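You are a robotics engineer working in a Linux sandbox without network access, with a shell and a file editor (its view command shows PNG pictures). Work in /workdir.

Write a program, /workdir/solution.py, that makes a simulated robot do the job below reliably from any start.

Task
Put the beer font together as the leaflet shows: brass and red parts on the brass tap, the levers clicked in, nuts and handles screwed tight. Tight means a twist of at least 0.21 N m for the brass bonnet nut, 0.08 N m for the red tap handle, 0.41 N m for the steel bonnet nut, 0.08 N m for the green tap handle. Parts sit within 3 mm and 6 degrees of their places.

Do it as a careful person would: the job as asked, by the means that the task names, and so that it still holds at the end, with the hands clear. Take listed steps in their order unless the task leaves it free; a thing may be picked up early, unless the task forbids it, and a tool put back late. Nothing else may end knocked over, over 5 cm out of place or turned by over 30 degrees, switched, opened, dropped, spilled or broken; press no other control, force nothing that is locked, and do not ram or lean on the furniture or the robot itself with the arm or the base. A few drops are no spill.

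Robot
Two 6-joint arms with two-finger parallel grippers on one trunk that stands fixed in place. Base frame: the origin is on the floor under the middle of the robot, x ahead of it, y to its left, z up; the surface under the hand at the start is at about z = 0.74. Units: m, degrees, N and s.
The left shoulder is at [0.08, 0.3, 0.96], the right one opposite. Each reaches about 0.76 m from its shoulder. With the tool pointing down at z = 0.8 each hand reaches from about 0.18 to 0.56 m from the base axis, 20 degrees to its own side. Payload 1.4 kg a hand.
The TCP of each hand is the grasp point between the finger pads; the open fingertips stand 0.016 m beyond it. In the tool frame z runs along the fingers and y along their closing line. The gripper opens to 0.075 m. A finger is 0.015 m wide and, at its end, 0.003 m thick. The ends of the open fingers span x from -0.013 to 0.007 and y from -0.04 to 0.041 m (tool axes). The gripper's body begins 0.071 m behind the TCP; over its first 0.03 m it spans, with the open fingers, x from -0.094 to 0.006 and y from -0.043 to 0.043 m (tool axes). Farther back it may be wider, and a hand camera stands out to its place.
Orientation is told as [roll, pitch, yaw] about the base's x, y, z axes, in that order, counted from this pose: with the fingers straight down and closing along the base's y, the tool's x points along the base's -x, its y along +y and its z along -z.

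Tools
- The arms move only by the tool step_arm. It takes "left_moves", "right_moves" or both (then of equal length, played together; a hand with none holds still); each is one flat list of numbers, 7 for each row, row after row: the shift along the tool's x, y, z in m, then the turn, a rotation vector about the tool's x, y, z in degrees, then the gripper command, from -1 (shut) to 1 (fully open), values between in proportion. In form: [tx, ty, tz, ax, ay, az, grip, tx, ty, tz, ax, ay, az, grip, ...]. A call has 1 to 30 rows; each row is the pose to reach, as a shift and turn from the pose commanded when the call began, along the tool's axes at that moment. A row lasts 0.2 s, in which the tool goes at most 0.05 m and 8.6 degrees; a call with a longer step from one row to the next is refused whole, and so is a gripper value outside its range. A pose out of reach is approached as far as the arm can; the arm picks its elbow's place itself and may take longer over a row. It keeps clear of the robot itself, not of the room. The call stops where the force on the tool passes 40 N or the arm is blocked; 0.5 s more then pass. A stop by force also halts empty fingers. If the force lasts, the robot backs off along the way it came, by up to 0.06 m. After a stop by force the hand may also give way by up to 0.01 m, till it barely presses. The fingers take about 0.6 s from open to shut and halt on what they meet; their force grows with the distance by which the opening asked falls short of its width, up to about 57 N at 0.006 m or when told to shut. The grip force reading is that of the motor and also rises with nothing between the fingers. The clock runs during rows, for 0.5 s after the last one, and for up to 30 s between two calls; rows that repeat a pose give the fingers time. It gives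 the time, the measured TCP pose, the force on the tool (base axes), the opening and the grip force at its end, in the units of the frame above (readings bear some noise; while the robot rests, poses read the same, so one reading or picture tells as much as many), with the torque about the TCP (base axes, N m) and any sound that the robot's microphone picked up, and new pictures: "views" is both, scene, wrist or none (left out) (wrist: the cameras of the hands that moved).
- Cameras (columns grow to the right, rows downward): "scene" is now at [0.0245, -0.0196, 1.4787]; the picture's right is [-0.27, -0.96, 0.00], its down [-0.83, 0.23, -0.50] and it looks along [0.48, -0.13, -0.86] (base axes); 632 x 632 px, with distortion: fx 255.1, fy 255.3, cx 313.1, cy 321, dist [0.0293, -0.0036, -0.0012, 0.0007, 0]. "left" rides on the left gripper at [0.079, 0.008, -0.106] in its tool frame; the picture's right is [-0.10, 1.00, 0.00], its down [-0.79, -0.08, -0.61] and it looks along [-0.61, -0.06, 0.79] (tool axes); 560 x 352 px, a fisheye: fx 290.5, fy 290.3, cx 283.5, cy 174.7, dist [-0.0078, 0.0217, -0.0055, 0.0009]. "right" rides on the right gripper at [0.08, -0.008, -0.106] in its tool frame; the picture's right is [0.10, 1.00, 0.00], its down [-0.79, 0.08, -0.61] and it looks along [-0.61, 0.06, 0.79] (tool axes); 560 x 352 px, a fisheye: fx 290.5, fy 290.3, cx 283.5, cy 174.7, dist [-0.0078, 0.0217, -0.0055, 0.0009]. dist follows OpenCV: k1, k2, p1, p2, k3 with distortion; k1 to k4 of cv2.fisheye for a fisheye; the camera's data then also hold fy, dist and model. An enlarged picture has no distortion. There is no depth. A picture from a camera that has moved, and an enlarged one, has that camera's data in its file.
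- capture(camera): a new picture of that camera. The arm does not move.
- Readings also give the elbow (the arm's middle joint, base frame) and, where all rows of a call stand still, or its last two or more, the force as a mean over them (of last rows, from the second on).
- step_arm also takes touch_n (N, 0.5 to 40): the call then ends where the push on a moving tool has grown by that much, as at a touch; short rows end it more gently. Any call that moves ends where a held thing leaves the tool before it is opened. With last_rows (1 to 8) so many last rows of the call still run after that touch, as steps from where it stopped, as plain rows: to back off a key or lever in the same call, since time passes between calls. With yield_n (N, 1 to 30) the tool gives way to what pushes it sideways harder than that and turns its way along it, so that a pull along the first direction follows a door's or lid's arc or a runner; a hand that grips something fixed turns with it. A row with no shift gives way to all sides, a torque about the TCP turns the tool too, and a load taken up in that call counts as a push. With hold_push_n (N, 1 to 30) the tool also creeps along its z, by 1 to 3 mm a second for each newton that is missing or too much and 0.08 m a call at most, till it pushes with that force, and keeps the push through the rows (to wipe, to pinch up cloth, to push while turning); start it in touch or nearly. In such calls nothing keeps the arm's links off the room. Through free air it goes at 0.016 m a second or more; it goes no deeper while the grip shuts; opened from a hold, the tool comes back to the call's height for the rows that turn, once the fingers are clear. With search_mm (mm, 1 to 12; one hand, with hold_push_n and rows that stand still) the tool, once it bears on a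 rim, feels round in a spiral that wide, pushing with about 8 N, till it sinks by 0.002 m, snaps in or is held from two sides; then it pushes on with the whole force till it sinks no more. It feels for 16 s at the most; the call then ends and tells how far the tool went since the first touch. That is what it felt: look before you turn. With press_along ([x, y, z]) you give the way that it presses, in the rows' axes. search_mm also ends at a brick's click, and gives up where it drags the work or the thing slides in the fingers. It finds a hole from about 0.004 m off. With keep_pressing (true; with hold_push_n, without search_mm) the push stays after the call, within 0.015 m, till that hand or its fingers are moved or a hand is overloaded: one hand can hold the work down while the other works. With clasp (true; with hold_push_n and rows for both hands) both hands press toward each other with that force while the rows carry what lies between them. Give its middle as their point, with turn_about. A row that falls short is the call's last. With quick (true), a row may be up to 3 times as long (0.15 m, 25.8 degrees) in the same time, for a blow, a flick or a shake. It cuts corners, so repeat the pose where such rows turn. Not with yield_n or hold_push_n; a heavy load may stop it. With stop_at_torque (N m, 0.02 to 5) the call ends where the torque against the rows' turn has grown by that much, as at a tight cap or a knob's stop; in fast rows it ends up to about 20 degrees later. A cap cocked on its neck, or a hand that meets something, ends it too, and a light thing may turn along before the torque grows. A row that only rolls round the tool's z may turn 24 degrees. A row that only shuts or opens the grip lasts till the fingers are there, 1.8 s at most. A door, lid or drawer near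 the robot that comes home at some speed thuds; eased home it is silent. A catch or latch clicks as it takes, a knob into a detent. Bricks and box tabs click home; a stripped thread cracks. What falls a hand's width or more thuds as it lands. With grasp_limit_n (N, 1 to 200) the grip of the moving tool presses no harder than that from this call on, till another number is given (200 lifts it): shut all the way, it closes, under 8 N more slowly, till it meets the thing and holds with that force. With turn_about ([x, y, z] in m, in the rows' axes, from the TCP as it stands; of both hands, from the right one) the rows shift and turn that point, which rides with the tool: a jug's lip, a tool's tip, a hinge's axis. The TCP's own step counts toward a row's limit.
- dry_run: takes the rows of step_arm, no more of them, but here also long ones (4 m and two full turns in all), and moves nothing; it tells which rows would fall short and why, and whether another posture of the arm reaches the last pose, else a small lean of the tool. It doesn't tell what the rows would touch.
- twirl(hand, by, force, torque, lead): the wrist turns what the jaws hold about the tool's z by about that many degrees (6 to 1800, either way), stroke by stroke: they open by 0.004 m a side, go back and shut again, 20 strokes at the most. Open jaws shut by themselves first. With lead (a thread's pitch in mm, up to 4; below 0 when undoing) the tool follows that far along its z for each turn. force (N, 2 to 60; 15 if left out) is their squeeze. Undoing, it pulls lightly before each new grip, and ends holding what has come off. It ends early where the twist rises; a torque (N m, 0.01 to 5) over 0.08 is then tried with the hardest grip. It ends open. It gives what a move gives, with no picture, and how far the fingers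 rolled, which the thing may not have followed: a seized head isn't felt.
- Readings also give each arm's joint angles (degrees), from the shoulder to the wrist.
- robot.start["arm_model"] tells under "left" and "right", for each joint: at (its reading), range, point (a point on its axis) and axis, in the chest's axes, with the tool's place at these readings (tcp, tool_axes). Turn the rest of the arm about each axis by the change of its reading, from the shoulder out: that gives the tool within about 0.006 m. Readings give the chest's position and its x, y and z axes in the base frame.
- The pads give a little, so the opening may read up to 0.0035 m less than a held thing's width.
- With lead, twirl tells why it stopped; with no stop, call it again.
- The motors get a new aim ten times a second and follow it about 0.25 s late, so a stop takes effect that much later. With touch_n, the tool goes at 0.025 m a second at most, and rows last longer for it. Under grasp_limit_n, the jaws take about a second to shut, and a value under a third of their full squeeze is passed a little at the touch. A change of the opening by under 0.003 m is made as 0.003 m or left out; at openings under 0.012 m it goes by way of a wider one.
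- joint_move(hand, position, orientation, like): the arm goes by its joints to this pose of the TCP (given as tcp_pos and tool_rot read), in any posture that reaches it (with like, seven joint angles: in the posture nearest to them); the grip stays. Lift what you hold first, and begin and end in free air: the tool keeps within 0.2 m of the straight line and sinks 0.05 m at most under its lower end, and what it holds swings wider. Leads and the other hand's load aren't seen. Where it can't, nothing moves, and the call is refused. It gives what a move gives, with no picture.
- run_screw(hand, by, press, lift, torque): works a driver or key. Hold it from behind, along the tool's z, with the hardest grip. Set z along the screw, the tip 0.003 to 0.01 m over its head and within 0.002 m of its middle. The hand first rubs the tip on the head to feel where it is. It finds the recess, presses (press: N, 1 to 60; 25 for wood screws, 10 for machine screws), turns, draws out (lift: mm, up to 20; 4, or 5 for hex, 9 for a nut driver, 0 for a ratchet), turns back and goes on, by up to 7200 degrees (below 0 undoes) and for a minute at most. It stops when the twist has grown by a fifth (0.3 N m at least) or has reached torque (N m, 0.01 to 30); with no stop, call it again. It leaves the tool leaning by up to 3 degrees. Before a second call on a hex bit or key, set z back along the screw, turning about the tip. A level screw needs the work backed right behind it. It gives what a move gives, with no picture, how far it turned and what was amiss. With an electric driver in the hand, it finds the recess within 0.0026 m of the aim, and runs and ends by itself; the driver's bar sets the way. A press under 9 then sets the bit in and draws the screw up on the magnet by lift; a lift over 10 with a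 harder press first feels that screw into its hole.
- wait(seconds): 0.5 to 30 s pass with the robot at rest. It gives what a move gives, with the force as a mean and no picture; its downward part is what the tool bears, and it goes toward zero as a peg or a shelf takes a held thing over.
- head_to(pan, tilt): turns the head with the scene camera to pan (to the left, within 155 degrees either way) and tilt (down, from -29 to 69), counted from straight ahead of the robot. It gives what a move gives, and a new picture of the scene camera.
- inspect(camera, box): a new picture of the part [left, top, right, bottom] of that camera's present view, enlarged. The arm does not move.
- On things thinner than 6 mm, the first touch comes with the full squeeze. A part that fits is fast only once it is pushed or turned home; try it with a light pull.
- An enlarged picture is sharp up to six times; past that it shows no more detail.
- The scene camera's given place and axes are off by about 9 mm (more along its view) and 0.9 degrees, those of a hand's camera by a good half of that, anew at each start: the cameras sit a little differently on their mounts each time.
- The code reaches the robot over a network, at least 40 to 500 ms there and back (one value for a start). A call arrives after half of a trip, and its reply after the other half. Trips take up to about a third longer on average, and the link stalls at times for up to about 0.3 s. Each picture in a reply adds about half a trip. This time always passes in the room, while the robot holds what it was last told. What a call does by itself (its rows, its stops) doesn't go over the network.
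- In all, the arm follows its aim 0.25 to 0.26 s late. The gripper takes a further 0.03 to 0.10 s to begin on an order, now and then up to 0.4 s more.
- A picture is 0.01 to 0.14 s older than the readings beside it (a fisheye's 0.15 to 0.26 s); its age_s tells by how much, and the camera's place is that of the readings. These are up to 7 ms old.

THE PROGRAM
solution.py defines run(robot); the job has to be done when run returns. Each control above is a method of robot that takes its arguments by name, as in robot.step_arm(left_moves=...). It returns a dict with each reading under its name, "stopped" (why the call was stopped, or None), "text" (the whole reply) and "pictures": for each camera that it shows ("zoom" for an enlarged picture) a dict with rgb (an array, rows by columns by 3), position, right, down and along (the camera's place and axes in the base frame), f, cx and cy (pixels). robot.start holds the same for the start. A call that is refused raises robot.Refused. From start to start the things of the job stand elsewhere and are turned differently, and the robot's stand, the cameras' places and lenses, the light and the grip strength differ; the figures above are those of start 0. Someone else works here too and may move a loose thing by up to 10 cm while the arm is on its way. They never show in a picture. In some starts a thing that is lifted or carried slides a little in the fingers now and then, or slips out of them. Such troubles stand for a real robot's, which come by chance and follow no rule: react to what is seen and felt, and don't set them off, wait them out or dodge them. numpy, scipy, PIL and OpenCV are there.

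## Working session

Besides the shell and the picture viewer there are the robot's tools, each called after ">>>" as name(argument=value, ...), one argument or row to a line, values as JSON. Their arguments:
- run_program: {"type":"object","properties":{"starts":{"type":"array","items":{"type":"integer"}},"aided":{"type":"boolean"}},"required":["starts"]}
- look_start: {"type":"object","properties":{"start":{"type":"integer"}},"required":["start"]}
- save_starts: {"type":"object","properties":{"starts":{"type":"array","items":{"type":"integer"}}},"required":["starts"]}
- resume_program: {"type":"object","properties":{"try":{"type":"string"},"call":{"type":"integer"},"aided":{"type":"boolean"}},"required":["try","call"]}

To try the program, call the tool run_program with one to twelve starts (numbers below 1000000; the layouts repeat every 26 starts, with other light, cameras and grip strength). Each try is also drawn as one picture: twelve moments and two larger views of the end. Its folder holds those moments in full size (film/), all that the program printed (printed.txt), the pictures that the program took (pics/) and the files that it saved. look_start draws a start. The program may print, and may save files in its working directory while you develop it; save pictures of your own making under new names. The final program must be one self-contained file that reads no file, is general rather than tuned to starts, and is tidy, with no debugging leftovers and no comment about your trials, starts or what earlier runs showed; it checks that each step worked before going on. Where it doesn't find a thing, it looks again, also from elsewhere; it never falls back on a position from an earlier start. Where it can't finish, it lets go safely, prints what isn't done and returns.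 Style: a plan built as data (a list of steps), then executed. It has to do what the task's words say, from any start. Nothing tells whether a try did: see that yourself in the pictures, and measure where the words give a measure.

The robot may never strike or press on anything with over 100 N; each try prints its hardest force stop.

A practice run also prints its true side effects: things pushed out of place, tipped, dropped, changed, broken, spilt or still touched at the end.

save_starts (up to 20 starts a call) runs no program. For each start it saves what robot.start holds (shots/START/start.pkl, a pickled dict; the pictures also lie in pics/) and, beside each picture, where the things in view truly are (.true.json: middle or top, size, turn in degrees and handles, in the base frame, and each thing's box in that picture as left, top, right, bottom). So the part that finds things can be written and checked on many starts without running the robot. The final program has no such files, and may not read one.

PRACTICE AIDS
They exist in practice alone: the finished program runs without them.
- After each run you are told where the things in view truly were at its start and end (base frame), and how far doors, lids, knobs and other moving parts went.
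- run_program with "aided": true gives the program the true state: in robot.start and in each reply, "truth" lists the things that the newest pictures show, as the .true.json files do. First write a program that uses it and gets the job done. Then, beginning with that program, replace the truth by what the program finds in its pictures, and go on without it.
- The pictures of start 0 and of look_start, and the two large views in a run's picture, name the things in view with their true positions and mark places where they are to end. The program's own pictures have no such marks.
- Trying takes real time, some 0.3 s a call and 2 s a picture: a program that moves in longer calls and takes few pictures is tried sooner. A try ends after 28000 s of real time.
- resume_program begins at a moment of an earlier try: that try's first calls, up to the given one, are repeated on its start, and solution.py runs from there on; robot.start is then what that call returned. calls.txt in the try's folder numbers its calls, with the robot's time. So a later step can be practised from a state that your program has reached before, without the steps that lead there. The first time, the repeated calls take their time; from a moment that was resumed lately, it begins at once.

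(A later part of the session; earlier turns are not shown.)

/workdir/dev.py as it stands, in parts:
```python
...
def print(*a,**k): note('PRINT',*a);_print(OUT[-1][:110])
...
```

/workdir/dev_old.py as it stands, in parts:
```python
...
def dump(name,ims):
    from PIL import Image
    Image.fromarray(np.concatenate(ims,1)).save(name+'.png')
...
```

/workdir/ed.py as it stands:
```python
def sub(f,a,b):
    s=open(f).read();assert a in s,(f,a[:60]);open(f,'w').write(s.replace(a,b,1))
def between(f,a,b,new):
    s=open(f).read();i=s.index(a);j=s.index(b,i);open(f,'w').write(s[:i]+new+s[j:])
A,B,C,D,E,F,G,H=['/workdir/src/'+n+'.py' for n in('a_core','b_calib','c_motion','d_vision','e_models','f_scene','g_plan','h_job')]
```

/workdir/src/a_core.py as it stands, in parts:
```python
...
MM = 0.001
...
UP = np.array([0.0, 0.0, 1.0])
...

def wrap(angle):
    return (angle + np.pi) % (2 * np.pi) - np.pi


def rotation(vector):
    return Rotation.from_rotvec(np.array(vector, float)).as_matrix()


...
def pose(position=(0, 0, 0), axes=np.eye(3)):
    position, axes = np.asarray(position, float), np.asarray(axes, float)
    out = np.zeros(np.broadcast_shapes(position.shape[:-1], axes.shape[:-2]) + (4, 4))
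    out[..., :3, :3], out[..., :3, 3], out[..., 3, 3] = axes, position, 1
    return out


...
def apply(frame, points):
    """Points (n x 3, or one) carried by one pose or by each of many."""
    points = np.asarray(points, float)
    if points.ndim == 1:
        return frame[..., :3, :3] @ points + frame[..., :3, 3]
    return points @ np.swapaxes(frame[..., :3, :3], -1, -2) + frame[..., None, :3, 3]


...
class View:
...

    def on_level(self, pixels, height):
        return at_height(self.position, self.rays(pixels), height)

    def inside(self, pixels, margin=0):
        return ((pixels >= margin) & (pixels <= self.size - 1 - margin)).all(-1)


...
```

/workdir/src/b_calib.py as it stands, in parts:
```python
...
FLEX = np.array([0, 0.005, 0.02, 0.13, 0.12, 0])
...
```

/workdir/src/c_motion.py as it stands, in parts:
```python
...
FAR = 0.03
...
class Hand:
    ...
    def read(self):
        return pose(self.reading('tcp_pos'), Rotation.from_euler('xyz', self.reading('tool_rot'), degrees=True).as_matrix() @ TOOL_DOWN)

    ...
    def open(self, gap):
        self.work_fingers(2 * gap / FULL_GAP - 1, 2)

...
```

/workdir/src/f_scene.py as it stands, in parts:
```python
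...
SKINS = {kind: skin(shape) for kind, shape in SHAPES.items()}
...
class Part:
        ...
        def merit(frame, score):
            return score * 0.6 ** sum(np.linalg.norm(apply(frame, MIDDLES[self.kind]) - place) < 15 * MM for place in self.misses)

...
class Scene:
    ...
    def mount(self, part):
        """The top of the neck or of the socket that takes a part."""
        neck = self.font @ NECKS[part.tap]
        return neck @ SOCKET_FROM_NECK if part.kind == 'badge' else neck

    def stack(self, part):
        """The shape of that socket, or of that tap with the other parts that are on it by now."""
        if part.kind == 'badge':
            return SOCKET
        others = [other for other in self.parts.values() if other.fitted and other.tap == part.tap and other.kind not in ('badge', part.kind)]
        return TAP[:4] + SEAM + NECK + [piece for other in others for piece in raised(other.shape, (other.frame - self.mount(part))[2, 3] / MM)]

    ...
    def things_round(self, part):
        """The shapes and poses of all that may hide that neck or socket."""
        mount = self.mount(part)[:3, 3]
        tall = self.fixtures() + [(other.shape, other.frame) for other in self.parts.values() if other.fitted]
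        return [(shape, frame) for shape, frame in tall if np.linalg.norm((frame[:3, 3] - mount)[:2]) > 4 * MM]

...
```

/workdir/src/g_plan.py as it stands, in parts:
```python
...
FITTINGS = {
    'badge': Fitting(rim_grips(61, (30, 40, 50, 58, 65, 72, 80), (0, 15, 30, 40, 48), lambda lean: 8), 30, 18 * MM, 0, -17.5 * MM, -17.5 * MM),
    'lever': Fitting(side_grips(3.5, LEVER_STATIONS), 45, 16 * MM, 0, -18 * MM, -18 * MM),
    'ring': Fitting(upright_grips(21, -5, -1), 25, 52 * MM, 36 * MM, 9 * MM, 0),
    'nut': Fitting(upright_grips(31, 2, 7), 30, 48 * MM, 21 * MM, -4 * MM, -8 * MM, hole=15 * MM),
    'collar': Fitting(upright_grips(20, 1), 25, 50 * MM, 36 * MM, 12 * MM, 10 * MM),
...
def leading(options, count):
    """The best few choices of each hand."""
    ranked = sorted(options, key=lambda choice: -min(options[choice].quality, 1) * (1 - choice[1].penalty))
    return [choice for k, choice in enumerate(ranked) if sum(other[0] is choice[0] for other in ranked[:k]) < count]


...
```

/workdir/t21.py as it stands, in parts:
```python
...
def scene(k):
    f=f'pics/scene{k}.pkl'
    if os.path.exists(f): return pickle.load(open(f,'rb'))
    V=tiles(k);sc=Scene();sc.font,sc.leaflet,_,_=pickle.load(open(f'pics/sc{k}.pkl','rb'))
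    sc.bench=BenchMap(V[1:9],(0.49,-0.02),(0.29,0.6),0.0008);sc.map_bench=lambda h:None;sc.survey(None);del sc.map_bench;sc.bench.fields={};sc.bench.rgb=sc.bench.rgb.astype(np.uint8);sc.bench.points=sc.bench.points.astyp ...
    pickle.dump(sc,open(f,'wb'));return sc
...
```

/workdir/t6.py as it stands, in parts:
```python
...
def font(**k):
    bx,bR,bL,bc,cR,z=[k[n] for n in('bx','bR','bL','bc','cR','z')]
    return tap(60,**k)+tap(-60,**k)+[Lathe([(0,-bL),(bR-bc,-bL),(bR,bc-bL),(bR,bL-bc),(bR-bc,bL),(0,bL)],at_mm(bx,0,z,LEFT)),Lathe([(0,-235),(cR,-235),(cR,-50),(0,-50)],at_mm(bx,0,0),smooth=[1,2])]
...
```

```bash
cd /workdir && awk 'length>130{print FILENAME":"FNR":"$0}' src/[a-x]_*.py | sed 's/^src\/\(.\)_[a-z]*.py/\1/'
```

```text
a:185:        """The least angle left to a joint's limit, to a stretched or folded elbow or to a wrist over the base; negative where out of reach."""
b:23:            share = np.clip(np.minimum(pixels, view.size - 1 - pixels).min(-1, keepdims=True), 0, 20) * (view.focal[0] / 1000) ** 4
b:24:            total += cv2.remap(cv2.GaussianBlur(view.rgb, (0, 0), 0.5 * step * view.focal[0]), pixels, None, cv2.INTER_LINEAR) * share
b:30:        self.seen = cv2.erode(np.float32(weight[..., 0] > 0) * np.kron(~blocked, np.ones((4, 4), np.float32)), np.ones((9, 9), np.uint8))
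b:32:        super().__init__(dict(rgb=total / np.maximum(weight, 1e-9), position=eye, right=(0, -1, 0), down=(-1, 0, 0), along=(0, 0, -1),
b:115:        """Adjust all to the sights of the bench and to where each camera sees the tool's point; returns the root mean square miss in pixels."""
b:117:        slack = np.concatenate([HEAD_SLACK, FLEX_SLACK] + [np.r_[[JOINT_SLACK] * 6, CAMERA_SLACK]] * 2 + [GEAR_PLAY] * len(self.sights))
b:118:        fixed = [(self.arms[side].levers(q), inverse(self.arms[side].forward(q)) @ view.told) for side, q, view, _, _ in self.sights]
b:130:        start = np.concatenate([self.head, self.flex - FLEX] + [np.r_[self.zeros[s], self.seats[s]] for s in sides] + [np.zeros(6 * len(self.sights))])
c:50:FINGER = ((16, -5, 2), (10, -12, 4), (3, -18, 6), (-5, -25, 8), (-14, -34, 11), (-25, -45, 17), (-38, -62, 25), (-50, -99, 36), (-67, -99, 36))
c:55:    return [(x, way * (gap / MM / 2 + y), z, 0) for z, back, thick in cuts for x in np.linspace(7, back, 2 + int(-back / 14)) for y in (0, thick)]
c:142:        return pose(self.reading('tcp_pos'), Rotation.from_euler('xyz', self.reading('tool_rot'), degrees=True).as_matrix() @ TOOL_DOWN)
c:296:        pieces += [[(x, y, z, 0) for x in (-99, 7) for y in (-46, 46) for z in (-67, -92)], [(-44, 0, z, 32) for z in (-110, -190)]]
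c:320:            view = View(self.link.call('inspect', camera='scene', box=zoom_box(self.lens, self.frame, point, half))['pictures']['zoom'])
d:23:        return self.section[np.clip(row, 0, len(self.section) - 1).astype(int), np.minimum(column, self.section.shape[1] - 1).astype(int)]
d:34:                    before, after = (dz * (x * np.cos(a) + y * np.sin(a) - radius) - dr * (z - height) for dr, dz in runs[[k - 1, k]])
d:141:    return view.inside(pixels, 2) * (values[..., 0] * (way[..., 1] ** 2 - way[..., 0] ** 2) - 2 * values[..., 1] * way[..., 0] * way[..., 1])
d:168:def fit(views, shape, frame, freedom, centre=(0, 0, 0), blurs=(1.5 * MM, 0.6 * MM, 0.2 * MM), spacing=1.5 * MM, cover=(), pull=0.004):
d:226:    """Weights for a shape's edges and colour, weights for edges that run on beyond its ends, and the pixel at which both begin."""
d:240:    inner = cv2.fillConvexPoly(np.zeros(out.shape[1:3], np.uint8), outline(view, apply(frame, skin(shape[:1]))) // stride - corner, 1)
d:260:            weights, corner = templates(bench, shape, shifted(stance, bench.place(middle * stride) * [1, 1, 0]), 1.5 * blur, stride)
e:21:    corners = np.array([(-17.2, 0, 2.2), (-4.7, 0, 16.3), (4.6, 0, 16.1), (6.2, 1.2, 15), (6.6, 2.4, 13.9), (7, 4.55, 0.1), (7, 6.4, -10.4)])
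e:26:    'badge': [Lathe([(0, -3), (25.8, -3), (27.3, -3), (30.8, -3), (30.8, 3), (0, 3)], at_mm(z=52, axis=(1, 0, 0))), Brick((-2.9, -11.9, 0), (2.9, 11.9, 23))],
e:27:    'lever': [Lathe([(0, 0), (4.9, 0), (7.5, 3), (7.5, 14), (3.95, 16.6), (3.95, 39.5), (4.4, 40), (4.4, 53), (3.4, 54), (0, 54)], smooth=[3, 4, 5, 6, 7])],
e:29:    'nut': [Lathe([(13, 0), (15.5, 0), (16, 0.5), (16, 17), (15, 18), (5.1, 18), (5.1, 15), (12, 15), (12, 1)], smooth=[1, 7, 8])],
e:31:    'handle': [Lathe([(0, 16), (9.35, 16), (9.75, 29), (12.95, 76.5), (12.95, 82), (12.3, 88.5), (10, 93), (6.5, 95), (0, 95)], smooth=range(9)),
e:38:NECK = [Lathe([(7.85, -31), (12.8, -31), (12.8, -14.8), (11.8, -14.8), (11.8, -1), (10.85, 0), (8.9, 0), (7.85, -1)], smooth=[0, 1, 3, 4])]
e:40:TAP = [Lathe([(0, -25.3), (6.5, -25), (9.6, -23.3), (11.9, -21.3), (12.85, -18.5), (12.85, 30), (9.6, 30), (9.6, 54), (0, 54)], at_mm(z=-31.2, axis=(1, 0, 0)), range(9)),
e:50:    'ring': [Brick((-25, -78, 0), (25, 78, 15)), drum((0, 59, 15), (0, 59, 34), 10), drum((0, -50, 15), (0, -50, 25), 4), drum((0, 5, 15), (0, 5, 25), 7)],
f:10:TILTS = {'badge': (90,), 'lever': (94, 72, 116), 'ring': (0,), 'nut': (0, 90, 180), 'collar': (0, 90, 180), 'handle': (87, 72, 104)}
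f:15:    axes = np.array([about(2, yaw * DEG) @ about(1, tilt * DEG) for tilt in tilts for yaw in range(0, 360, 12 if tilt % 180 else 360)])
f:144:        others = [other for other in self.parts.values() if other.fitted and other.tap == part.tap and other.kind not in ('badge', part.kind)]
f:145:        return TAP[:4] + SEAM + NECK + [piece for other in others for piece in raised(other.shape, (other.frame - self.mount(part))[2, 3] / MM)]
f:173:        tops = [block(level, *corners, kind=Top) for corners in tops] + [Top(solid.frame, solid.half) for solid in solids_of(self.supports()[:1])]
f:181:        return [solid for solid in self.solids([part]) if np.linalg.norm((solid.frame[:3, 3] - mount)[:2]) > 4 * MM or solid.frame[2, 3] < mount[2] - 20 * MM]
f:191:        return cv2.blur(looks_like_wood(self.bench.rgb) * self.bench.seen, (int(side / self.bench.step),) * 2, borderType=cv2.BORDER_CONSTANT)
f:216:            fits.append(fit([close], PLATE, guess, freedom((4, 4, 0), (0, 0, 2)), blurs=(4 * MM, 2 * MM, 1 * MM), spacing=4 * MM, cover=[(TOWER, guess)]))
f:221:        self.font, _ = fit([head.look(apply(plate, [0.04, 0, 0.236]), 0.13)], necks, plate, freedom((5, 5, 2), (0, 0, 0.3)), blurs=(3 * MM, 1.2 * MM, 0.5 * MM))
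f:225:        self.leaflet, _ = fit([whole], LEAFLET, guesses[scores.argmax()], freedom((5, 5, 0), (0, 2, 2)), blurs=(5 * MM, 2 * MM), spacing=12 * MM)
f:247:            fits = [fit([self.bench], shape, guess, freedom((2, 2, 0), (0, 0, 3)), blurs=(2 * MM, 0.8 * MM), spacing=3 * MM) for guess in guesses]
f:266:        trust = self.trust(bench, part.colour, self.placed([part]) + [(holder[1:], frame) for holder, frame in self.supports()[1:]])
g:37:    return [Grip(flip @ straddle(lean, 5, 2), width * MM, 0.3 * (-30 < lean < 45), False) for lean in (-40, -37, -15, 10, 30, 50, 53)]
g:42:    return [Grip(straddle(lean, beyond * depth, low, flipped), width * MM, abs(lean - 90) / 150 + penalty + 0.5 * (1 - depth), for_tap and not flipped)
g:43:            for low, width, penalty, for_tap in stations for lean in range(48, 133, 14) for flipped in (False, True) for depth in (1, 0.55)]
g:51:        grips.append(Grip(pose(UP * 52 * MM - axes @ UP * short(lean) * MM, axes), width * MM, abs(roll) / 300 + abs(lean - 50) / 600, True))
g:70:    'badge': Fitting(rim_grips(61, (30, 40, 50, 58, 65, 72, 80), (0, 15, 30, 40, 48), lambda lean: 8), 30, 18 * MM, 0, -17.5 * MM, -17.5 * MM),
g:137:    return best_of(Way(hand, grip, a.frame, b.frame, min(a.quality, b.quality, 1) * (1 - grip.penalty + 0.05 * (a.quality + b.quality)), to_tap)
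g:182:            usable = np.flatnonzero((abs(tools[:, 2, 1]) < (0.1 if self.part.squat else 0.75)) & (tools[:, 2, 2] < 0.5) & (hand.slack(tools) > 0))
g:206:            here = self.on_bench(part.frame, self.favours, scene.solids([other for other in scene.parts.values() if not other.fitted])) or here
g:210:        choices = leading(here, 4) + leading(at_tap, 14 if self.righting else 4) + [choice for choice in self.favours if choice[1] in self.righting]
g:226:    headings, leans, distances = (a.ravel() for a in np.meshgrid(np.radians(range(-110, 111, 10)), np.radians(range(25, 91, 13)), (0.26, 0.31, 0.37)))
g:238:    seen = np.array([(1 - screened(screens, marks, eye).mean()) * (1 - hidden(surroundings, eye, things, 0.25).mean()) ** 3 for eye in cameras[:, :3, 3]])
g:284:    """A pose from which a hand's camera looks down on a spot of the bench from about this distance and at about this slope, and its merit."""
g:285:    headings, leans, shares = (a.ravel() for a in np.meshgrid(np.radians(range(-120, 121, 15)), np.radians(range(-25, 36, 6)), (0.85, 1, 1.2)))
g:299:    axes = tool_axes(random.uniform(-120, 120, tries) * DEG, random.uniform(-35, 22, tries) * DEG) @ about(0, random.uniform(-28, 28, tries) * DEG)
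h:130:        tips, _ = fit(views, fingertips(hand.gap), np.eye(4), freedom((4, 4, 5), axes=hand.mount[:3, :3]), blurs=(2.5 * MM, 1 * MM, 0.3 * MM), pull=0.001)
h:170:        ways = [np.r_[MM * way, 0, 0, 0] for way in (3.5 * side, 3 * deep / (deep @ up), (5 if part.kind == 'badge' else 1.5) * ray)]
h:175:            fits.append(fit([view], part.shape, guess, rows, middle, (1.4 * MM, 0.6 * MM, 0.25 * MM), cover=self.scene.things([part]), pull=0.008))
h:269:        mount, shape, cover = self.scene.mount(part), self.scene.stack(part), [(part.shape, frame)] + self.scene.things_round(part)
h:274:        found, score = fit([view], shape, guesses[scores.argmax()], freedom((0.4, 0.4, 2), (0, 0, 0.5), axes), blurs=FINE[1:], cover=cover)
h:307:            fits.append(fit([own, side], part.shape, hold.frame, ways, pinch, blurs, cover=[(scene.stack(part), scene.mount(part))] + scene.things_round(part)))
h:421:            fits.append(fit(views, part.shape, shifted(mount, UP * height), ways, blurs=FINE[1:], cover=[(self.scene.stack(part), mount)] + self.scene.things_round(part)))
h:495:        sink = depth / (2 * np.pi * thread.turns) * np.linalg.norm(rotation_vector(inverse(arc[0])[:3, :3] @ arc[:, :3, :3]), axis=1)
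h:597:    return [(0, 0, -down)] + list(np.c_[sideways * np.cos(angles), sideways * np.sin(angles), np.full(9, -down)]) + [(0, 0, -down)]
h:604:TAP_STEPS = [('fit', 'lever'), ('fit', 'ring'), ('fit', 'nut'), ('screw', 'nut'), ('fit', 'collar'), ('fit', 'handle'), ('screw', 'handle')]
```

```bash
cd /workdir && cat > p4.py <<'E'
from ed import *
between(A,"def wrap(angle):","def rotation(vector)","")
between(A,"    def on_level(self","    def inside(","")
sub(A,'''        """The least angle left to a joint's limit, to a stretched or folded elbow or to a wrist over the base; negative where out of reach."""''',
'''        """The least angle left to a joint's limit, to a stretched or folded elbow or to a wrist over the base.

        It is negative where a posture is out of reach.
        """''')
sub(B,'''        """Adjust all to the sights of the bench and to where each camera sees the tool's point; returns the root mean square miss in pixels."""''',
'''        """Adjust all to the sights of the bench and to where each camera sees the tool's point.

        Returns the root mean square miss in pixels.
        """''')
sub(D,'''    """Weights for a shape's edges and colour, weights for edges that run on beyond its ends, and the pixel at which both begin."""''',
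'''    """Weights for a shape's edges and colour and for edges that run on beyond its ends, and the pixel where they begin."""''')
sub(G,'''    """A pose from which a hand's camera looks down on a spot of the bench from about this distance and at about this slope, and its merit."""''',
'''    """A pose from which a hand's camera looks down on a spot from about this distance and slope, and its merit."""''')
E
python3 p4.py; cat > wrap.py <<'E'
"""Join src into the final file, wrapping long lines inside brackets."""
import ast,glob,io,tokenize,sys
W=120
src=''.join(open(f).read() for f in sorted(glob.glob('/workdir/src/[a-x]_*.py')))
def once(src,skip):
    lines=src.split('\n');stack=[];cands={};prev=None
    for t in tokenize.generate_tokens(io.StringIO(src).readline):
        r,c=t.start
        if stack and prev is not None and prev.end[0]==r and len(lines[r-1])>W:
            w=None
            if t.string=='for' and t.type==1: w=0
            elif prev.string==',' and t.string not in ')]}' and not stack[-1][3] and stack[-1][2]!='sub': w=0.5
            elif t.string in('if','or','and'): w=0.6 if stack[-1][3] else 1.2
            elif t.string in('+','-','&','|') and c>prev.end[1] and prev.string not in(',','=','*','/','@'): w=1.4
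            elif t.string in('*','@') and c>prev.end[1] and prev.string!=',': w=2.6
            if w is not None: cands.setdefault(r,[]).append((c,prev.end[1],len(stack),stack[-1][1]+1,w))
        if t.type==tokenize.OP and t.string in '([{': stack.append([r,c,'sub' if t.string=='[' and prev.end==t.start and prev.string not in('(','[','r_','c_','=') else t.string,False])
        elif t.type==tokenize.OP and t.string in ')]}': stack.pop()
        elif t.string in('for','lambda') and stack: stack[-1][3]=True
        prev=t
    for r in range(len(lines),0,-1):
        l=lines[r-1]
        if len(l)<=W or l in skip: continue
        ok=[(2*d+w+3*(ind+len(l)-c>W)+ind/60+abs(e-100)/60+3*(len(l)-c<12)+2*(e-ind<14),c,e,ind) for c,e,d,ind,w in cands.get(r,[]) if e<=W and ind<=72 and ind<c-8]
        if not ok: skip.add(l);continue
        _,c,e,ind=min(ok);lines[r-1:r]=[l[:e],' '*ind+l[c:]]
        return '\n'.join(lines),True
    return src,False
out,skip,more=src,set(),True
while more: out,more=once(out,skip)
assert ast.dump(ast.parse(out))==ast.dump(ast.parse(src))
open(sys.argv[1],'w').write(out)
print(len(out.split('\n')),'lines;',len(skip),'too long')
for l in out.split('\n'):
    if len(l)>W: print(len(l),l.strip()[:175])
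E
python3 wrap.py /tmp/final.py
```

```text
2378 lines; 20 too long
125 """What is wrong in the readings: the joints' zeros, their give under the hand's weight, and the seats of the cameras."""
121 self.flex, self.zeros, self.seats = FLEX + flex, dict(zip(sides, rest[0:4:2])), dict(zip(sides, rest[1:4:2]))
121 """A table or the base of the font. Its height is well known and a touch does no harm, so less room to it will do."""
130 """How far some balls that ride on a frame stay from each solid (columns), for each of many frames (rows); FAR at the most."""
123 """How far fingers, hand, arm and load stay from each solid, and lastly the hand from its own arm, at each pose."""
128 """Reach a pose from just above it. Each joint comes from the same side every time, so friction leaves the same miss."""
125 via = ends[0] + random.random() * (ends[1] - ends[0]) + spread * (random.normal(size=6) - [0, 0.8, 0.4, 0, 0, 0])
123 """Weights for a shape's edges and colour and for edges that run on beyond its ends, and the pixel where they begin."""
127 """The poses on the whole bench map at which a shape's edges and colour fit best, in any of some stances, and their scores.
125 """The poses in which a part rests on the bench or leans on something at these tilts, with its middle over the origin."""
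124 """The tool's pose in the frame of a turned part: the fingertips reach beyond its axis and down to low (millimetres)."""
124 """Grips across a long part; a station is the fingers' low, the width there, a penalty, and whether it suits the tap."""
122 """Merits that are the more mixed up the more attempts have failed, so that the next one goes about it differently."""
126 """The way to the tap or, if that is poor, the first leg of one that leads over one or two free spots on the bench."""
137 if self.righting else 4) + [choice for choice in self.favours if choice[1] in self.righting]
129 """A pose from which the idle hand's camera sees a part and its place on the font across the working hand's view; or None."""
123 point, marks = mount + UP * FITTINGS[part.kind].entry, apply(frame, SKINS[part.kind][SKINS[part.kind][:, 2] < 25 * MM])
125 """Collect sights of the bench from the first of some poses, the nearest each time, and from further ones if need be.
127 """Shift a picture's camera till the tap appears where it is reckoned to be; the part, at a pose, covers some of it."""
131 mount, shape, cover = self.scene.mount(part), self.scene.stack(part), [(part.shape, frame)] + self.scene.things_round(part)
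```

```bash
cd /workdir && cat > p5.py <<'E'
from ed import *
sub(B,"What is wrong in the readings: the joints' zeros, their give under the hand's weight, and the seats of the cameras.","What is wrong in the readings: the joints' zeros, their give under the hand's weight, and the cameras' seats.")
sub(B,"            self.flex, self.zeros, self.seats = FLEX + flex, dict(zip(sides, rest[0:4:2])), dict(zip(sides, rest[1:4:2]))\n","            self.flex = FLEX + flex\n            self.zeros, self.seats = dict(zip(sides, rest[0:4:2])), dict(zip(sides, rest[1:4:2]))\n")
sub(C,"A table or the base of the font. Its height is well known and a touch does no harm, so less room to it will do.","A table or the font's base. Its height is well known and a touch does no harm, so less room to it will do.")
sub(C,"How far some balls that ride on a frame stay from each solid (columns), for each of many frames (rows); FAR at the most.","How far balls that ride on a frame stay from each solid (columns), for each of many frames (rows); up to FAR.")
sub(C,"How far fingers, hand, arm and load stay from each solid, and lastly the hand from its own arm, at each pose.","For each pose, how far arm, hand and load stay from each solid, and lastly the hand from its own arm.")
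sub(C,"Reach a pose from just above it. Each joint comes from the same side every time, so friction leaves the same miss.","Reach a pose from just above. Each joint always comes from one side, so friction leaves the same miss.")
sub(C,"            via = ends[0] + random.random() * (ends[1] - ends[0]) + spread * (random.normal(size=6) - [0, 0.8, 0.4, 0, 0, 0])\n","            via = ends[0] + random.random() * (ends[1] - ends[0])\n            via += spread * (random.normal(size=6) - [0, 0.8, 0.4, 0, 0, 0])\n")
sub(D,"Weights for a shape's edges and colour and for edges that run on beyond its ends, and the pixel where they begin.","Weights for a shape's edges and colour and for edges that run on beyond its ends, and their first pixel.")
sub(D,"The poses on the whole bench map at which a shape's edges and colour fit best, in any of some stances, and their scores.","The poses on a bench map at which a shape's edges and colour fit best, in any of some stances, with scores.")
sub(F,"The poses in which a part rests on the bench or leans on something at these tilts, with its middle over the origin.","The poses in which a part rests on the bench or leans on something at these tilts, centred over the origin.")
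sub(G,"The tool's pose in the frame of a turned part: the fingertips reach beyond its axis and down to low (millimetres).","The tool's pose in a turned part's frame: the fingertips reach beyond its axis and down to low (millimetres).")
sub(G,"Grips across a long part; a station is the fingers' low, the width there, a penalty, and whether it suits the tap.","Grips across a long part. A station is the fingers' low, the width there, a penalty, and if it suits the tap.")
sub(G,"Merits that are the more mixed up the more attempts have failed, so that the next one goes about it differently.","Merits that are the more mixed up the more attempts have failed, so that the next one differs.")
sub(G,"The way to the tap or, if that is poor, the first leg of one that leads over one or two free spots on the bench.","The way to the tap or, if that is poor, the first leg of one over one or two free spots on the bench.")
sub(G,"        choices = leading(here, 4) + leading(at_tap, 14 if self.righting else 4) + [choice for choice in self.favours if choice[1] in self.righting]\n","        choices = leading(here, 4) + leading(at_tap, 14 if self.righting else 4)\n        choices += [choice for choice in self.favours if choice[1] in self.righting]\n")
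sub(G,"A pose from which the idle hand's camera sees a part and its place on the font across the working hand's view; or None.","A pose from which the idle hand's camera sees a part and its place across the working hand's view; or None.")
sub(G,"    point, marks = mount + UP * FITTINGS[part.kind].entry, apply(frame, SKINS[part.kind][SKINS[part.kind][:, 2] < 25 * MM])\n","    point = mount + UP * FITTINGS[part.kind].entry\n    marks = apply(frame, SKINS[part.kind][SKINS[part.kind][:, 2] < 25 * MM])\n")
sub(H,"Collect sights of the bench from the first of some poses, the nearest each time, and from further ones if need be.","Collect sights of the bench from the first of some poses, the nearest each time, and from more if need be.")
sub(H,"Shift a picture's camera till the tap appears where it is reckoned to be; the part, at a pose, covers some of it.","Shift a picture's camera till the tap appears where it is reckoned to be. The part covers some of it.")
sub(H,"        mount, shape, cover = self.scene.mount(part), self.scene.stack(part), [(part.shape, frame)] + self.scene.things_round(part)\n","        mount, shape = self.scene.mount(part), self.scene.stack(part)\n        cover = [(part.shape, frame)] + self.scene.things_round(part)\n")
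E
python3 p5.py; python3 wrap.py /tmp/final.py; cat src/[a-x]_*.py > /tmp/plain.py; diff /tmp/plain.py /tmp/final.py | grep '^>' | cut -c3- | awk '{print}' | head -250
```

```text
2382 lines; 0 too long
        self.links = [(b - a) * flat
                      for a, b in zip((base, shoulder, elbow, knuckle), (shoulder, elbow, knuckle, wrist))]
        self.reach = TOOL_DOWN.T @ ((apply(frame, np.array(model['tcp']) + np.round(start['chest position'], 3))
                                     - wrist) * flat)
            pixels = cv2.resize(view.project(cv2.resize(self.points, None, fx=0.25, fy=0.25)).astype(np.float32),
                                (columns, rows))
            share = np.clip(np.minimum(pixels, view.size - 1 - pixels).min(-1, keepdims=True), 0,
                            20) * (view.focal[0] / 1000) ** 4
            total += cv2.remap(cv2.GaussianBlur(view.rgb, (0, 0), 0.5 * step * view.focal[0]), pixels,
                               None, cv2.INTER_LINEAR) * share
        self.seen = cv2.erode(np.float32(weight[..., 0] > 0) * np.kron(~blocked, np.ones((4, 4), np.float32)),
                              np.ones((9, 9), np.uint8))
        super().__init__(dict(rgb=total / np.maximum(weight, 1e-9), position=eye, right=(0, -1, 0),
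                              down=(-1, 0, 0), along=(0, 0, -1),
        score = cv2.matchTemplate(theirs[row - half:row + half + 2 * radius + 1, column - half:column
                                         + half + 2 * radius + 1],
                                  mine[row - half:row + half + 1, column - half:column + half + 1],
                                  cv2.TM_CCOEFF_NORMED)
            places.append([column - radius + i + summit(score[j, i - 1:i + 2]),
                           row - radius + j + summit(score[j - 1:j + 2, i])])
            fit = least_squares(lambda x: np.r_[(view.project(places, view.frame @ small_pose(x))
                                                 - seen).ravel(), x / slack],
        slack = np.concatenate([HEAD_SLACK, FLEX_SLACK] + [np.r_[[JOINT_SLACK] * 6, CAMERA_SLACK]] * 2
                               + [GEAR_PLAY] * len(self.sights))
        fixed = [(self.arms[side].levers(q), inverse(self.arms[side].forward(q)) @ view.told)
                 for side, q, view, _, _ in self.sights]
            head, seats, out = head_told @ small_pose(self.head), {side: small_pose(self.seats[side])
                                                                   for side in sides}, []
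                out.append((view.project(at_height(head[:3, 3], rays @ head[:3, :3].T, TABLE), frame)
                            - seen).ravel() / 0.6)
        start = np.concatenate([self.head, self.flex - FLEX] + [np.r_[self.zeros[s], self.seats[s]] for s in sides]
                               + [np.zeros(6 * len(self.sights))])
    return Solid(frame @ along((start + end) / 2, end - start), np.array([0, 0, np.linalg.norm(end - start) / 2]),
                 radius * MM)
FINGER = ((16, -5, 2), (10, -12, 4), (3, -18, 6), (-5, -25, 8), (-14, -34, 11), (-25, -45, 17),
          (-38, -62, 25), (-50, -99, 36), (-67, -99, 36))
    return [(x, way * (gap / MM / 2 + y), z, 0) for z, back, thick in cuts
            for x in np.linspace(7, back, 2 + int(-back / 14)) for y in (0, thick)]
        return pose(self.reading('tcp_pos'),
                    Rotation.from_euler('xyz', self.reading('tool_rot'), degrees=True).as_matrix() @ TOOL_DOWN)
        own = rod(np.eye(4), (0, 0, -330), (0, 0, -60),
                  50).distance(apply(inverse(links[1]) @ tools, HAND_BALLS[:, :3]))
        pieces += [[(x, y, z, 0) for x in (-99, 7) for y in (-46, 46) for z in (-67, -92)],
                   [(-44, 0, z, 32) for z in (-110, -190)]]
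            view = View(self.link.call('inspect', camera='scene',
                                       box=zoom_box(self.lens, self.frame, point, half))['pictures']['zoom'])
        return Solid(frame @ self.frame @ pose(UP * (low + high) / 2),
                     np.array([radius, radius, (high - low) / 2]), drum=True)
        return self.section[np.clip(row, 0, len(self.section)
                                    - 1).astype(int), np.minimum(column, self.section.shape[1] - 1).astype(int)]
                    before, after = (dz * (x * np.cos(a) + y * np.sin(a) - radius) - dr * (z - height)
                                     for dr, dz in runs[[k - 1, k]])
    return view.inside(pixels, 2) * (values[..., 0] * (way[..., 1] ** 2 - way[..., 0] ** 2)
                                     - 2 * values[..., 1] * way[..., 0] * way[..., 1])
def fit(views, shape, frame, freedom, centre=(0, 0, 0), blurs=(1.5 * MM, 0.6 * MM, 0.2 * MM),
        spacing=1.5 * MM, cover=(), pull=0.004):
        matches = [Match(view, shape, moved(frame, centre, best @ rows), spacing, cover)
                   for view, rows in zip(views, each)]
    left, top, width, height = cv2.boundingRect(np.clip(np.r_[hull - band, hull + band], 0,
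                                                        view.size - 1).astype(np.int32))
    inner = cv2.fillConvexPoly(np.zeros(out.shape[1:3], np.uint8),
                               outline(view, apply(frame, skin(shape[:1]))) // stride - corner, 1)
            weights, corner = templates(bench, shape, shifted(stance, bench.place(middle * stride) * [1, 1, 0]),
                                        1.5 * blur, stride)
    corners = np.array([(-17.2, 0, 2.2), (-4.7, 0, 16.3), (4.6, 0, 16.1), (6.2, 1.2, 15), (6.6, 2.4, 13.9),
                        (7, 4.55, 0.1), (7, 6.4, -10.4)])
    'badge': [Lathe([(0, -3), (25.8, -3), (27.3, -3), (30.8, -3), (30.8, 3), (0, 3)], at_mm(z=52, axis=(1, 0, 0))),
              Brick((-2.9, -11.9, 0), (2.9, 11.9, 23))],
    'lever': [Lathe([(0, 0), (4.9, 0), (7.5, 3), (7.5, 14), (3.95, 16.6), (3.95, 39.5), (4.4, 40),
                     (4.4, 53), (3.4, 54), (0, 54)], smooth=[3, 4, 5, 6, 7])],
    'nut': [Lathe([(13, 0), (15.5, 0), (16, 0.5), (16, 17), (15, 18), (5.1, 18), (5.1, 15), (12, 15), (12, 1)],
                  smooth=[1, 7, 8])],
    'handle': [Lathe([(0, 16), (9.35, 16), (9.75, 29), (12.95, 76.5), (12.95, 82), (12.3, 88.5),
                      (10, 93), (6.5, 95), (0, 95)], smooth=range(9)),
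NECK = [Lathe([(7.85, -31), (12.8, -31), (12.8, -14.8), (11.8, -14.8), (11.8, -1), (10.85, 0), (8.9, 0), (7.85, -1)],
              smooth=[0, 1, 3, 4])]
TAP = [Lathe([(0, -25.3), (6.5, -25), (9.6, -23.3), (11.9, -21.3), (12.85, -18.5), (12.85, 30),
              (9.6, 30), (9.6, 54), (0, 54)], at_mm(z=-31.2, axis=(1, 0, 0)), range(9)),
SEAM = [Wire([(12.8 * np.cos(a), 12.8 * np.sin(a), 12.8 * abs(np.cos(a)) - 31.1)
              for a in np.radians(range(0, 361, 15))])]
TOWER = [drum((86, 0, 5), (86, 0, 12), 41), drum((86, 0, 5), (86, 0, 205), 28),
         drum((86, -108, 205), (86, 108, 205), 32)]
    'ring': [Brick((-25, -78, 0), (25, 78, 15)), drum((0, 59, 15), (0, 59, 34), 10),
             drum((0, -50, 15), (0, -50, 25), 4), drum((0, 5, 15), (0, 5, 25), 7)],
    'badge': [Brick((-25, -65, 0), (25, 65, 15)), Brick((-6, -46, 15), (6, -14, 30)),
              drum((0, 41, 15), (0, 41, 30), 4)],
TILTS = {'badge': (90,), 'lever': (94, 72, 116), 'ring': (0,), 'nut': (0, 90, 180), 'collar': (0, 90, 180),
         'handle': (87, 72, 104)}
    axes = np.array([about(2, yaw * DEG) @ about(1, tilt * DEG) for tilt in tilts
                     for yaw in range(0, 360, 12 if tilt % 180 else 360)])
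            return score * 0.6 ** sum(np.linalg.norm(apply(frame, MIDDLES[self.kind]) - place) < 15 * MM
                                      for place in self.misses)
        low, high = (places[k] + lift.reshape(-1, 1) * rays[k]
                     for k, lift in enumerate(np.meshgrid(lifts[::4], lifts[::4])))
    free = least_distance(frames, SKINS[kind],
                          supports + [block(pose(UP * TABLE), (0, -900, -50), (900, 900, 0))]) > -overlap
        return list(shifted(stances(part.kind, part.tilts),
                            [*middle[:2], apply(frame, SKINS[part.kind])[:, 2].min() - TABLE]))
        others = [other for other in self.parts.values() if other.fitted and other.tap == part.tap
                  and other.kind not in ('badge', part.kind)]
        return TAP[:4] + SEAM + NECK + [piece for other in others
                                        for piece in raised(other.shape, (other.frame - self.mount(part))[2, 3] / MM)]
        return [(part.shape, part.frame) for part in self.parts.values() if part.frame is not None
                and part not in without]
        tops = [((FRONT, -900, -80), (400, 900, 0)), ((-900, 360, -80), (400, 900, 0)),
                ((-900, -900, -80), (400, -480, 0))]
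        tops = [block(level, *corners, kind=Top)
                for corners in tops] + [Top(solid.frame, solid.half) for solid in solids_of(self.supports()[:1])]
        return [solid for solid in self.solids([part]) if np.linalg.norm((solid.frame[:3, 3] - mount)[:2]) > 4 * MM
                or solid.frame[2, 3] < mount[2] - 20 * MM]
        return cv2.blur(looks_like_wood(self.bench.rgb) * self.bench.seen, (int(side / self.bench.step),) * 2,
                        borderType=cv2.BORDER_CONSTANT)
        tiles = [head.look(apply(self.font, [x, y, 0]), 0.16) for x in (-0.11, 0.1)
                 for y in np.linspace(-0.48, 0.48, 5)]
            fits.append(fit([close], PLATE, guess, freedom((4, 4, 0), (0, 0, 2)), blurs=(4 * MM, 2 * MM, 1 * MM),
                            spacing=4 * MM, cover=[(TOWER, guess)]))
        self.font, _ = fit([head.look(apply(plate, [0.04, 0, 0.236]), 0.13)], necks, plate,
                           freedom((5, 5, 2), (0, 0, 0.3)), blurs=(3 * MM, 1.2 * MM, 0.5 * MM))
        guesses = shifted(standing([-6, -3, 0, 3, 6], LEAFLET_LEAN)[:, None],
                          plate[:3, 3] * [1, 1, 0] + places).reshape(-1, 4, 4)
        self.leaflet, _ = fit([whole], LEAFLET, guesses[scores.argmax()], freedom((5, 5, 0), (0, 2, 2)),
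                              blurs=(5 * MM, 2 * MM), spacing=12 * MM)
                cv2.fillConvexPoly(out, hull, (*[0.6 if piece is PLATE[1] else 1] * 2,
                                               colour not in ('steel', 'white')))
            fits = [fit([self.bench], shape, guess, freedom((2, 2, 0), (0, 0, 3)), blurs=(2 * MM, 0.8 * MM),
                        spacing=3 * MM) for guess in guesses]
                frame, score = fit([self.bench], part.shape, frame, freedom((1, 1, 0), (0, 1, 2)),
                                   blurs=(1.5 * MM, 0.6 * MM))
                shares = {colour: painted(self.bench, apply(frame, skin(part.shape[:1])), colour)
                          for colour in ('red', 'green')}
        trust = self.trust(bench, part.colour,
                           self.placed([part]) + [(holder[1:], frame) for holder, frame in self.supports()[1:]])
        loose = [self.parts[kind, tap] for kind in ('badge', 'ring', 'handle', 'nut', 'collar', 'lever')
                 for tap in NECKS]
    return [Grip(flip @ straddle(lean, 5, 2), width * MM, 0.3 * (-30 < lean < 45), False)
            for lean in (-40, -37, -15, 10, 30, 50, 53)]
    return [Grip(straddle(lean, beyond * depth, low, flipped), width * MM,
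                 abs(lean - 90) / 150 + penalty + 0.5 * (1 - depth), for_tap and not flipped)
            for low, width, penalty, for_tap in stations for lean in range(48, 133, 14)
            for flipped in (False, True) for depth in (1, 0.55)]
        grips.append(Grip(pose(UP * 52 * MM - axes @ UP * short(lean) * MM, axes), width * MM,
                          abs(roll) / 300 + abs(lean - 50) / 600, True))
    'badge': Fitting(rim_grips(61, (30, 40, 50, 58, 65, 72, 80), (0, 15, 30, 40, 48), lambda lean: 8),
                     30, 18 * MM, 0, -17.5 * MM, -17.5 * MM),
    return least_distance(pose(probes.reshape(-1, 3)), np.zeros((1, 3)),
                          solids).reshape(probes.shape[:2]).min(1) > 1 * MM
    return best_of(Way(hand, grip, a.frame, b.frame,
                       min(a.quality, b.quality, 1) * (1 - grip.penalty + 0.05 * (a.quality + b.quality)), to_tap)
            usable = np.flatnonzero((abs(tools[:, 2, 1]) < (0.1 if self.part.squat else 0.75))
                                    & (tools[:, 2, 2] < 0.5) & (hand.slack(tools) > 0))
        return self.options(self.scene.mount(self.part), choices, self.tap_passes,
                            self.scene.solids_round(self.part), heights)
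            here = self.on_bench(part.frame, self.favours,
                                 scene.solids([other for other in scene.parts.values() if not other.fitted])) or here
    headings, leans, distances = (a.ravel() for a in np.meshgrid(np.radians(range(-110, 111, 10)),
                                                                 np.radians(range(25, 91, 13)), (0.26, 0.31, 0.37)))
    seen = np.array([(1 - screened(screens, marks, eye).mean())
                     * (1 - hidden(surroundings, eye, things, 0.25).mean()) ** 3 for eye in cameras[:, :3, 3]])
        quality = rate(hand, np.array([tools, tools @ RETREAT, shifted(tools, UP * 8 * MM)]),
                       thread.width + 16 * MM, solids)
    headings, leans, shares = (a.ravel() for a in np.meshgrid(np.radians(range(-120, 121, 15)),
                                                              np.radians(range(-25, 36, 6)), (0.85, 1, 1.2)))
    tools = pose(spot - np.einsum('nij,nj->ni', axes,
                                  hand.mount[:3, 3] + distance * shares[:, None] * hand.mount[:3, 2]), axes)
    axes = tool_axes(random.uniform(-120, 120, tries) * DEG,
                     random.uniform(-35, 22, tries) * DEG) @ about(0, random.uniform(-28, 28, tries) * DEG)
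PARKED = {'left': pose([0.25, 0.55, 1.0], tool_axes(50 * DEG, 0)),
          'right': pose([0.25, -0.55, 1.0], tool_axes(-50 * DEG, 0))}
        tips, _ = fit(views, fingertips(hand.gap), np.eye(4), freedom((4, 4, 5), axes=hand.mount[:3, :3]),
                      blurs=(2.5 * MM, 1 * MM, 0.3 * MM), pull=0.001)
            tool, merit = overlook_pose(hand, spot, self.scene.solids(without) + self.other(hand).solids(),
                                        distance, slope)
        ways = [np.r_[MM * way, 0, 0, 0]
                for way in (3.5 * side, 3 * deep / (deep @ up), (5 if part.kind == 'badge' else 1.5) * ray)]
            fits.append(fit([view], part.shape, guess, rows, middle, (1.4 * MM, 0.6 * MM, 0.25 * MM),
                            cover=self.scene.things([part]), pull=0.008))
        found, score = fit([view], shape, guesses[scores.argmax()], freedom((0.4, 0.4, 2), (0, 0, 0.5), axes),
                           blurs=FINE[1:], cover=cover)
            fits.append(fit([own, side], part.shape, hold.frame, ways, pinch, blurs,
                            cover=[(scene.stack(part), scene.mount(part))] + scene.things_round(part)))
            views[-1].screens += [screen for hand in self.hands if hand is not eye
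                                  for screen in hand.screens(hand.tool)]
            fits.append(fit(views, part.shape, shifted(mount, UP * height), ways, blurs=FINE[1:],
                            cover=[(self.scene.stack(part), mount)] + self.scene.things_round(part)))
        error = np.linalg.lstsq(np.concatenate(rows + [0.2 * np.eye(3)]), np.concatenate(shifts + [np.zeros(3)]),
                                rcond=None)[0]
        sink = depth / (2 * np.pi
                        * thread.turns) * np.linalg.norm(rotation_vector(inverse(arc[0])[:3, :3] @ arc[:, :3, :3]),
                                                         axis=1)
            twist = (hand.reading('wrist_torque')
                     + np.cross(hand.tool[:3, 3] - centre, hand.reading('contact_force')))[2]
    return [(0, 0, -down)] + list(np.c_[sideways * np.cos(angles), sideways * np.sin(angles),
                                        np.full(9, -down)]) + [(0, 0, -down)]
TAP_STEPS = [('fit', 'lever'), ('fit', 'ring'), ('fit', 'nut'), ('screw', 'nut'), ('fit', 'collar'),
             ('fit', 'handle'), ('screw', 'handle')]
```

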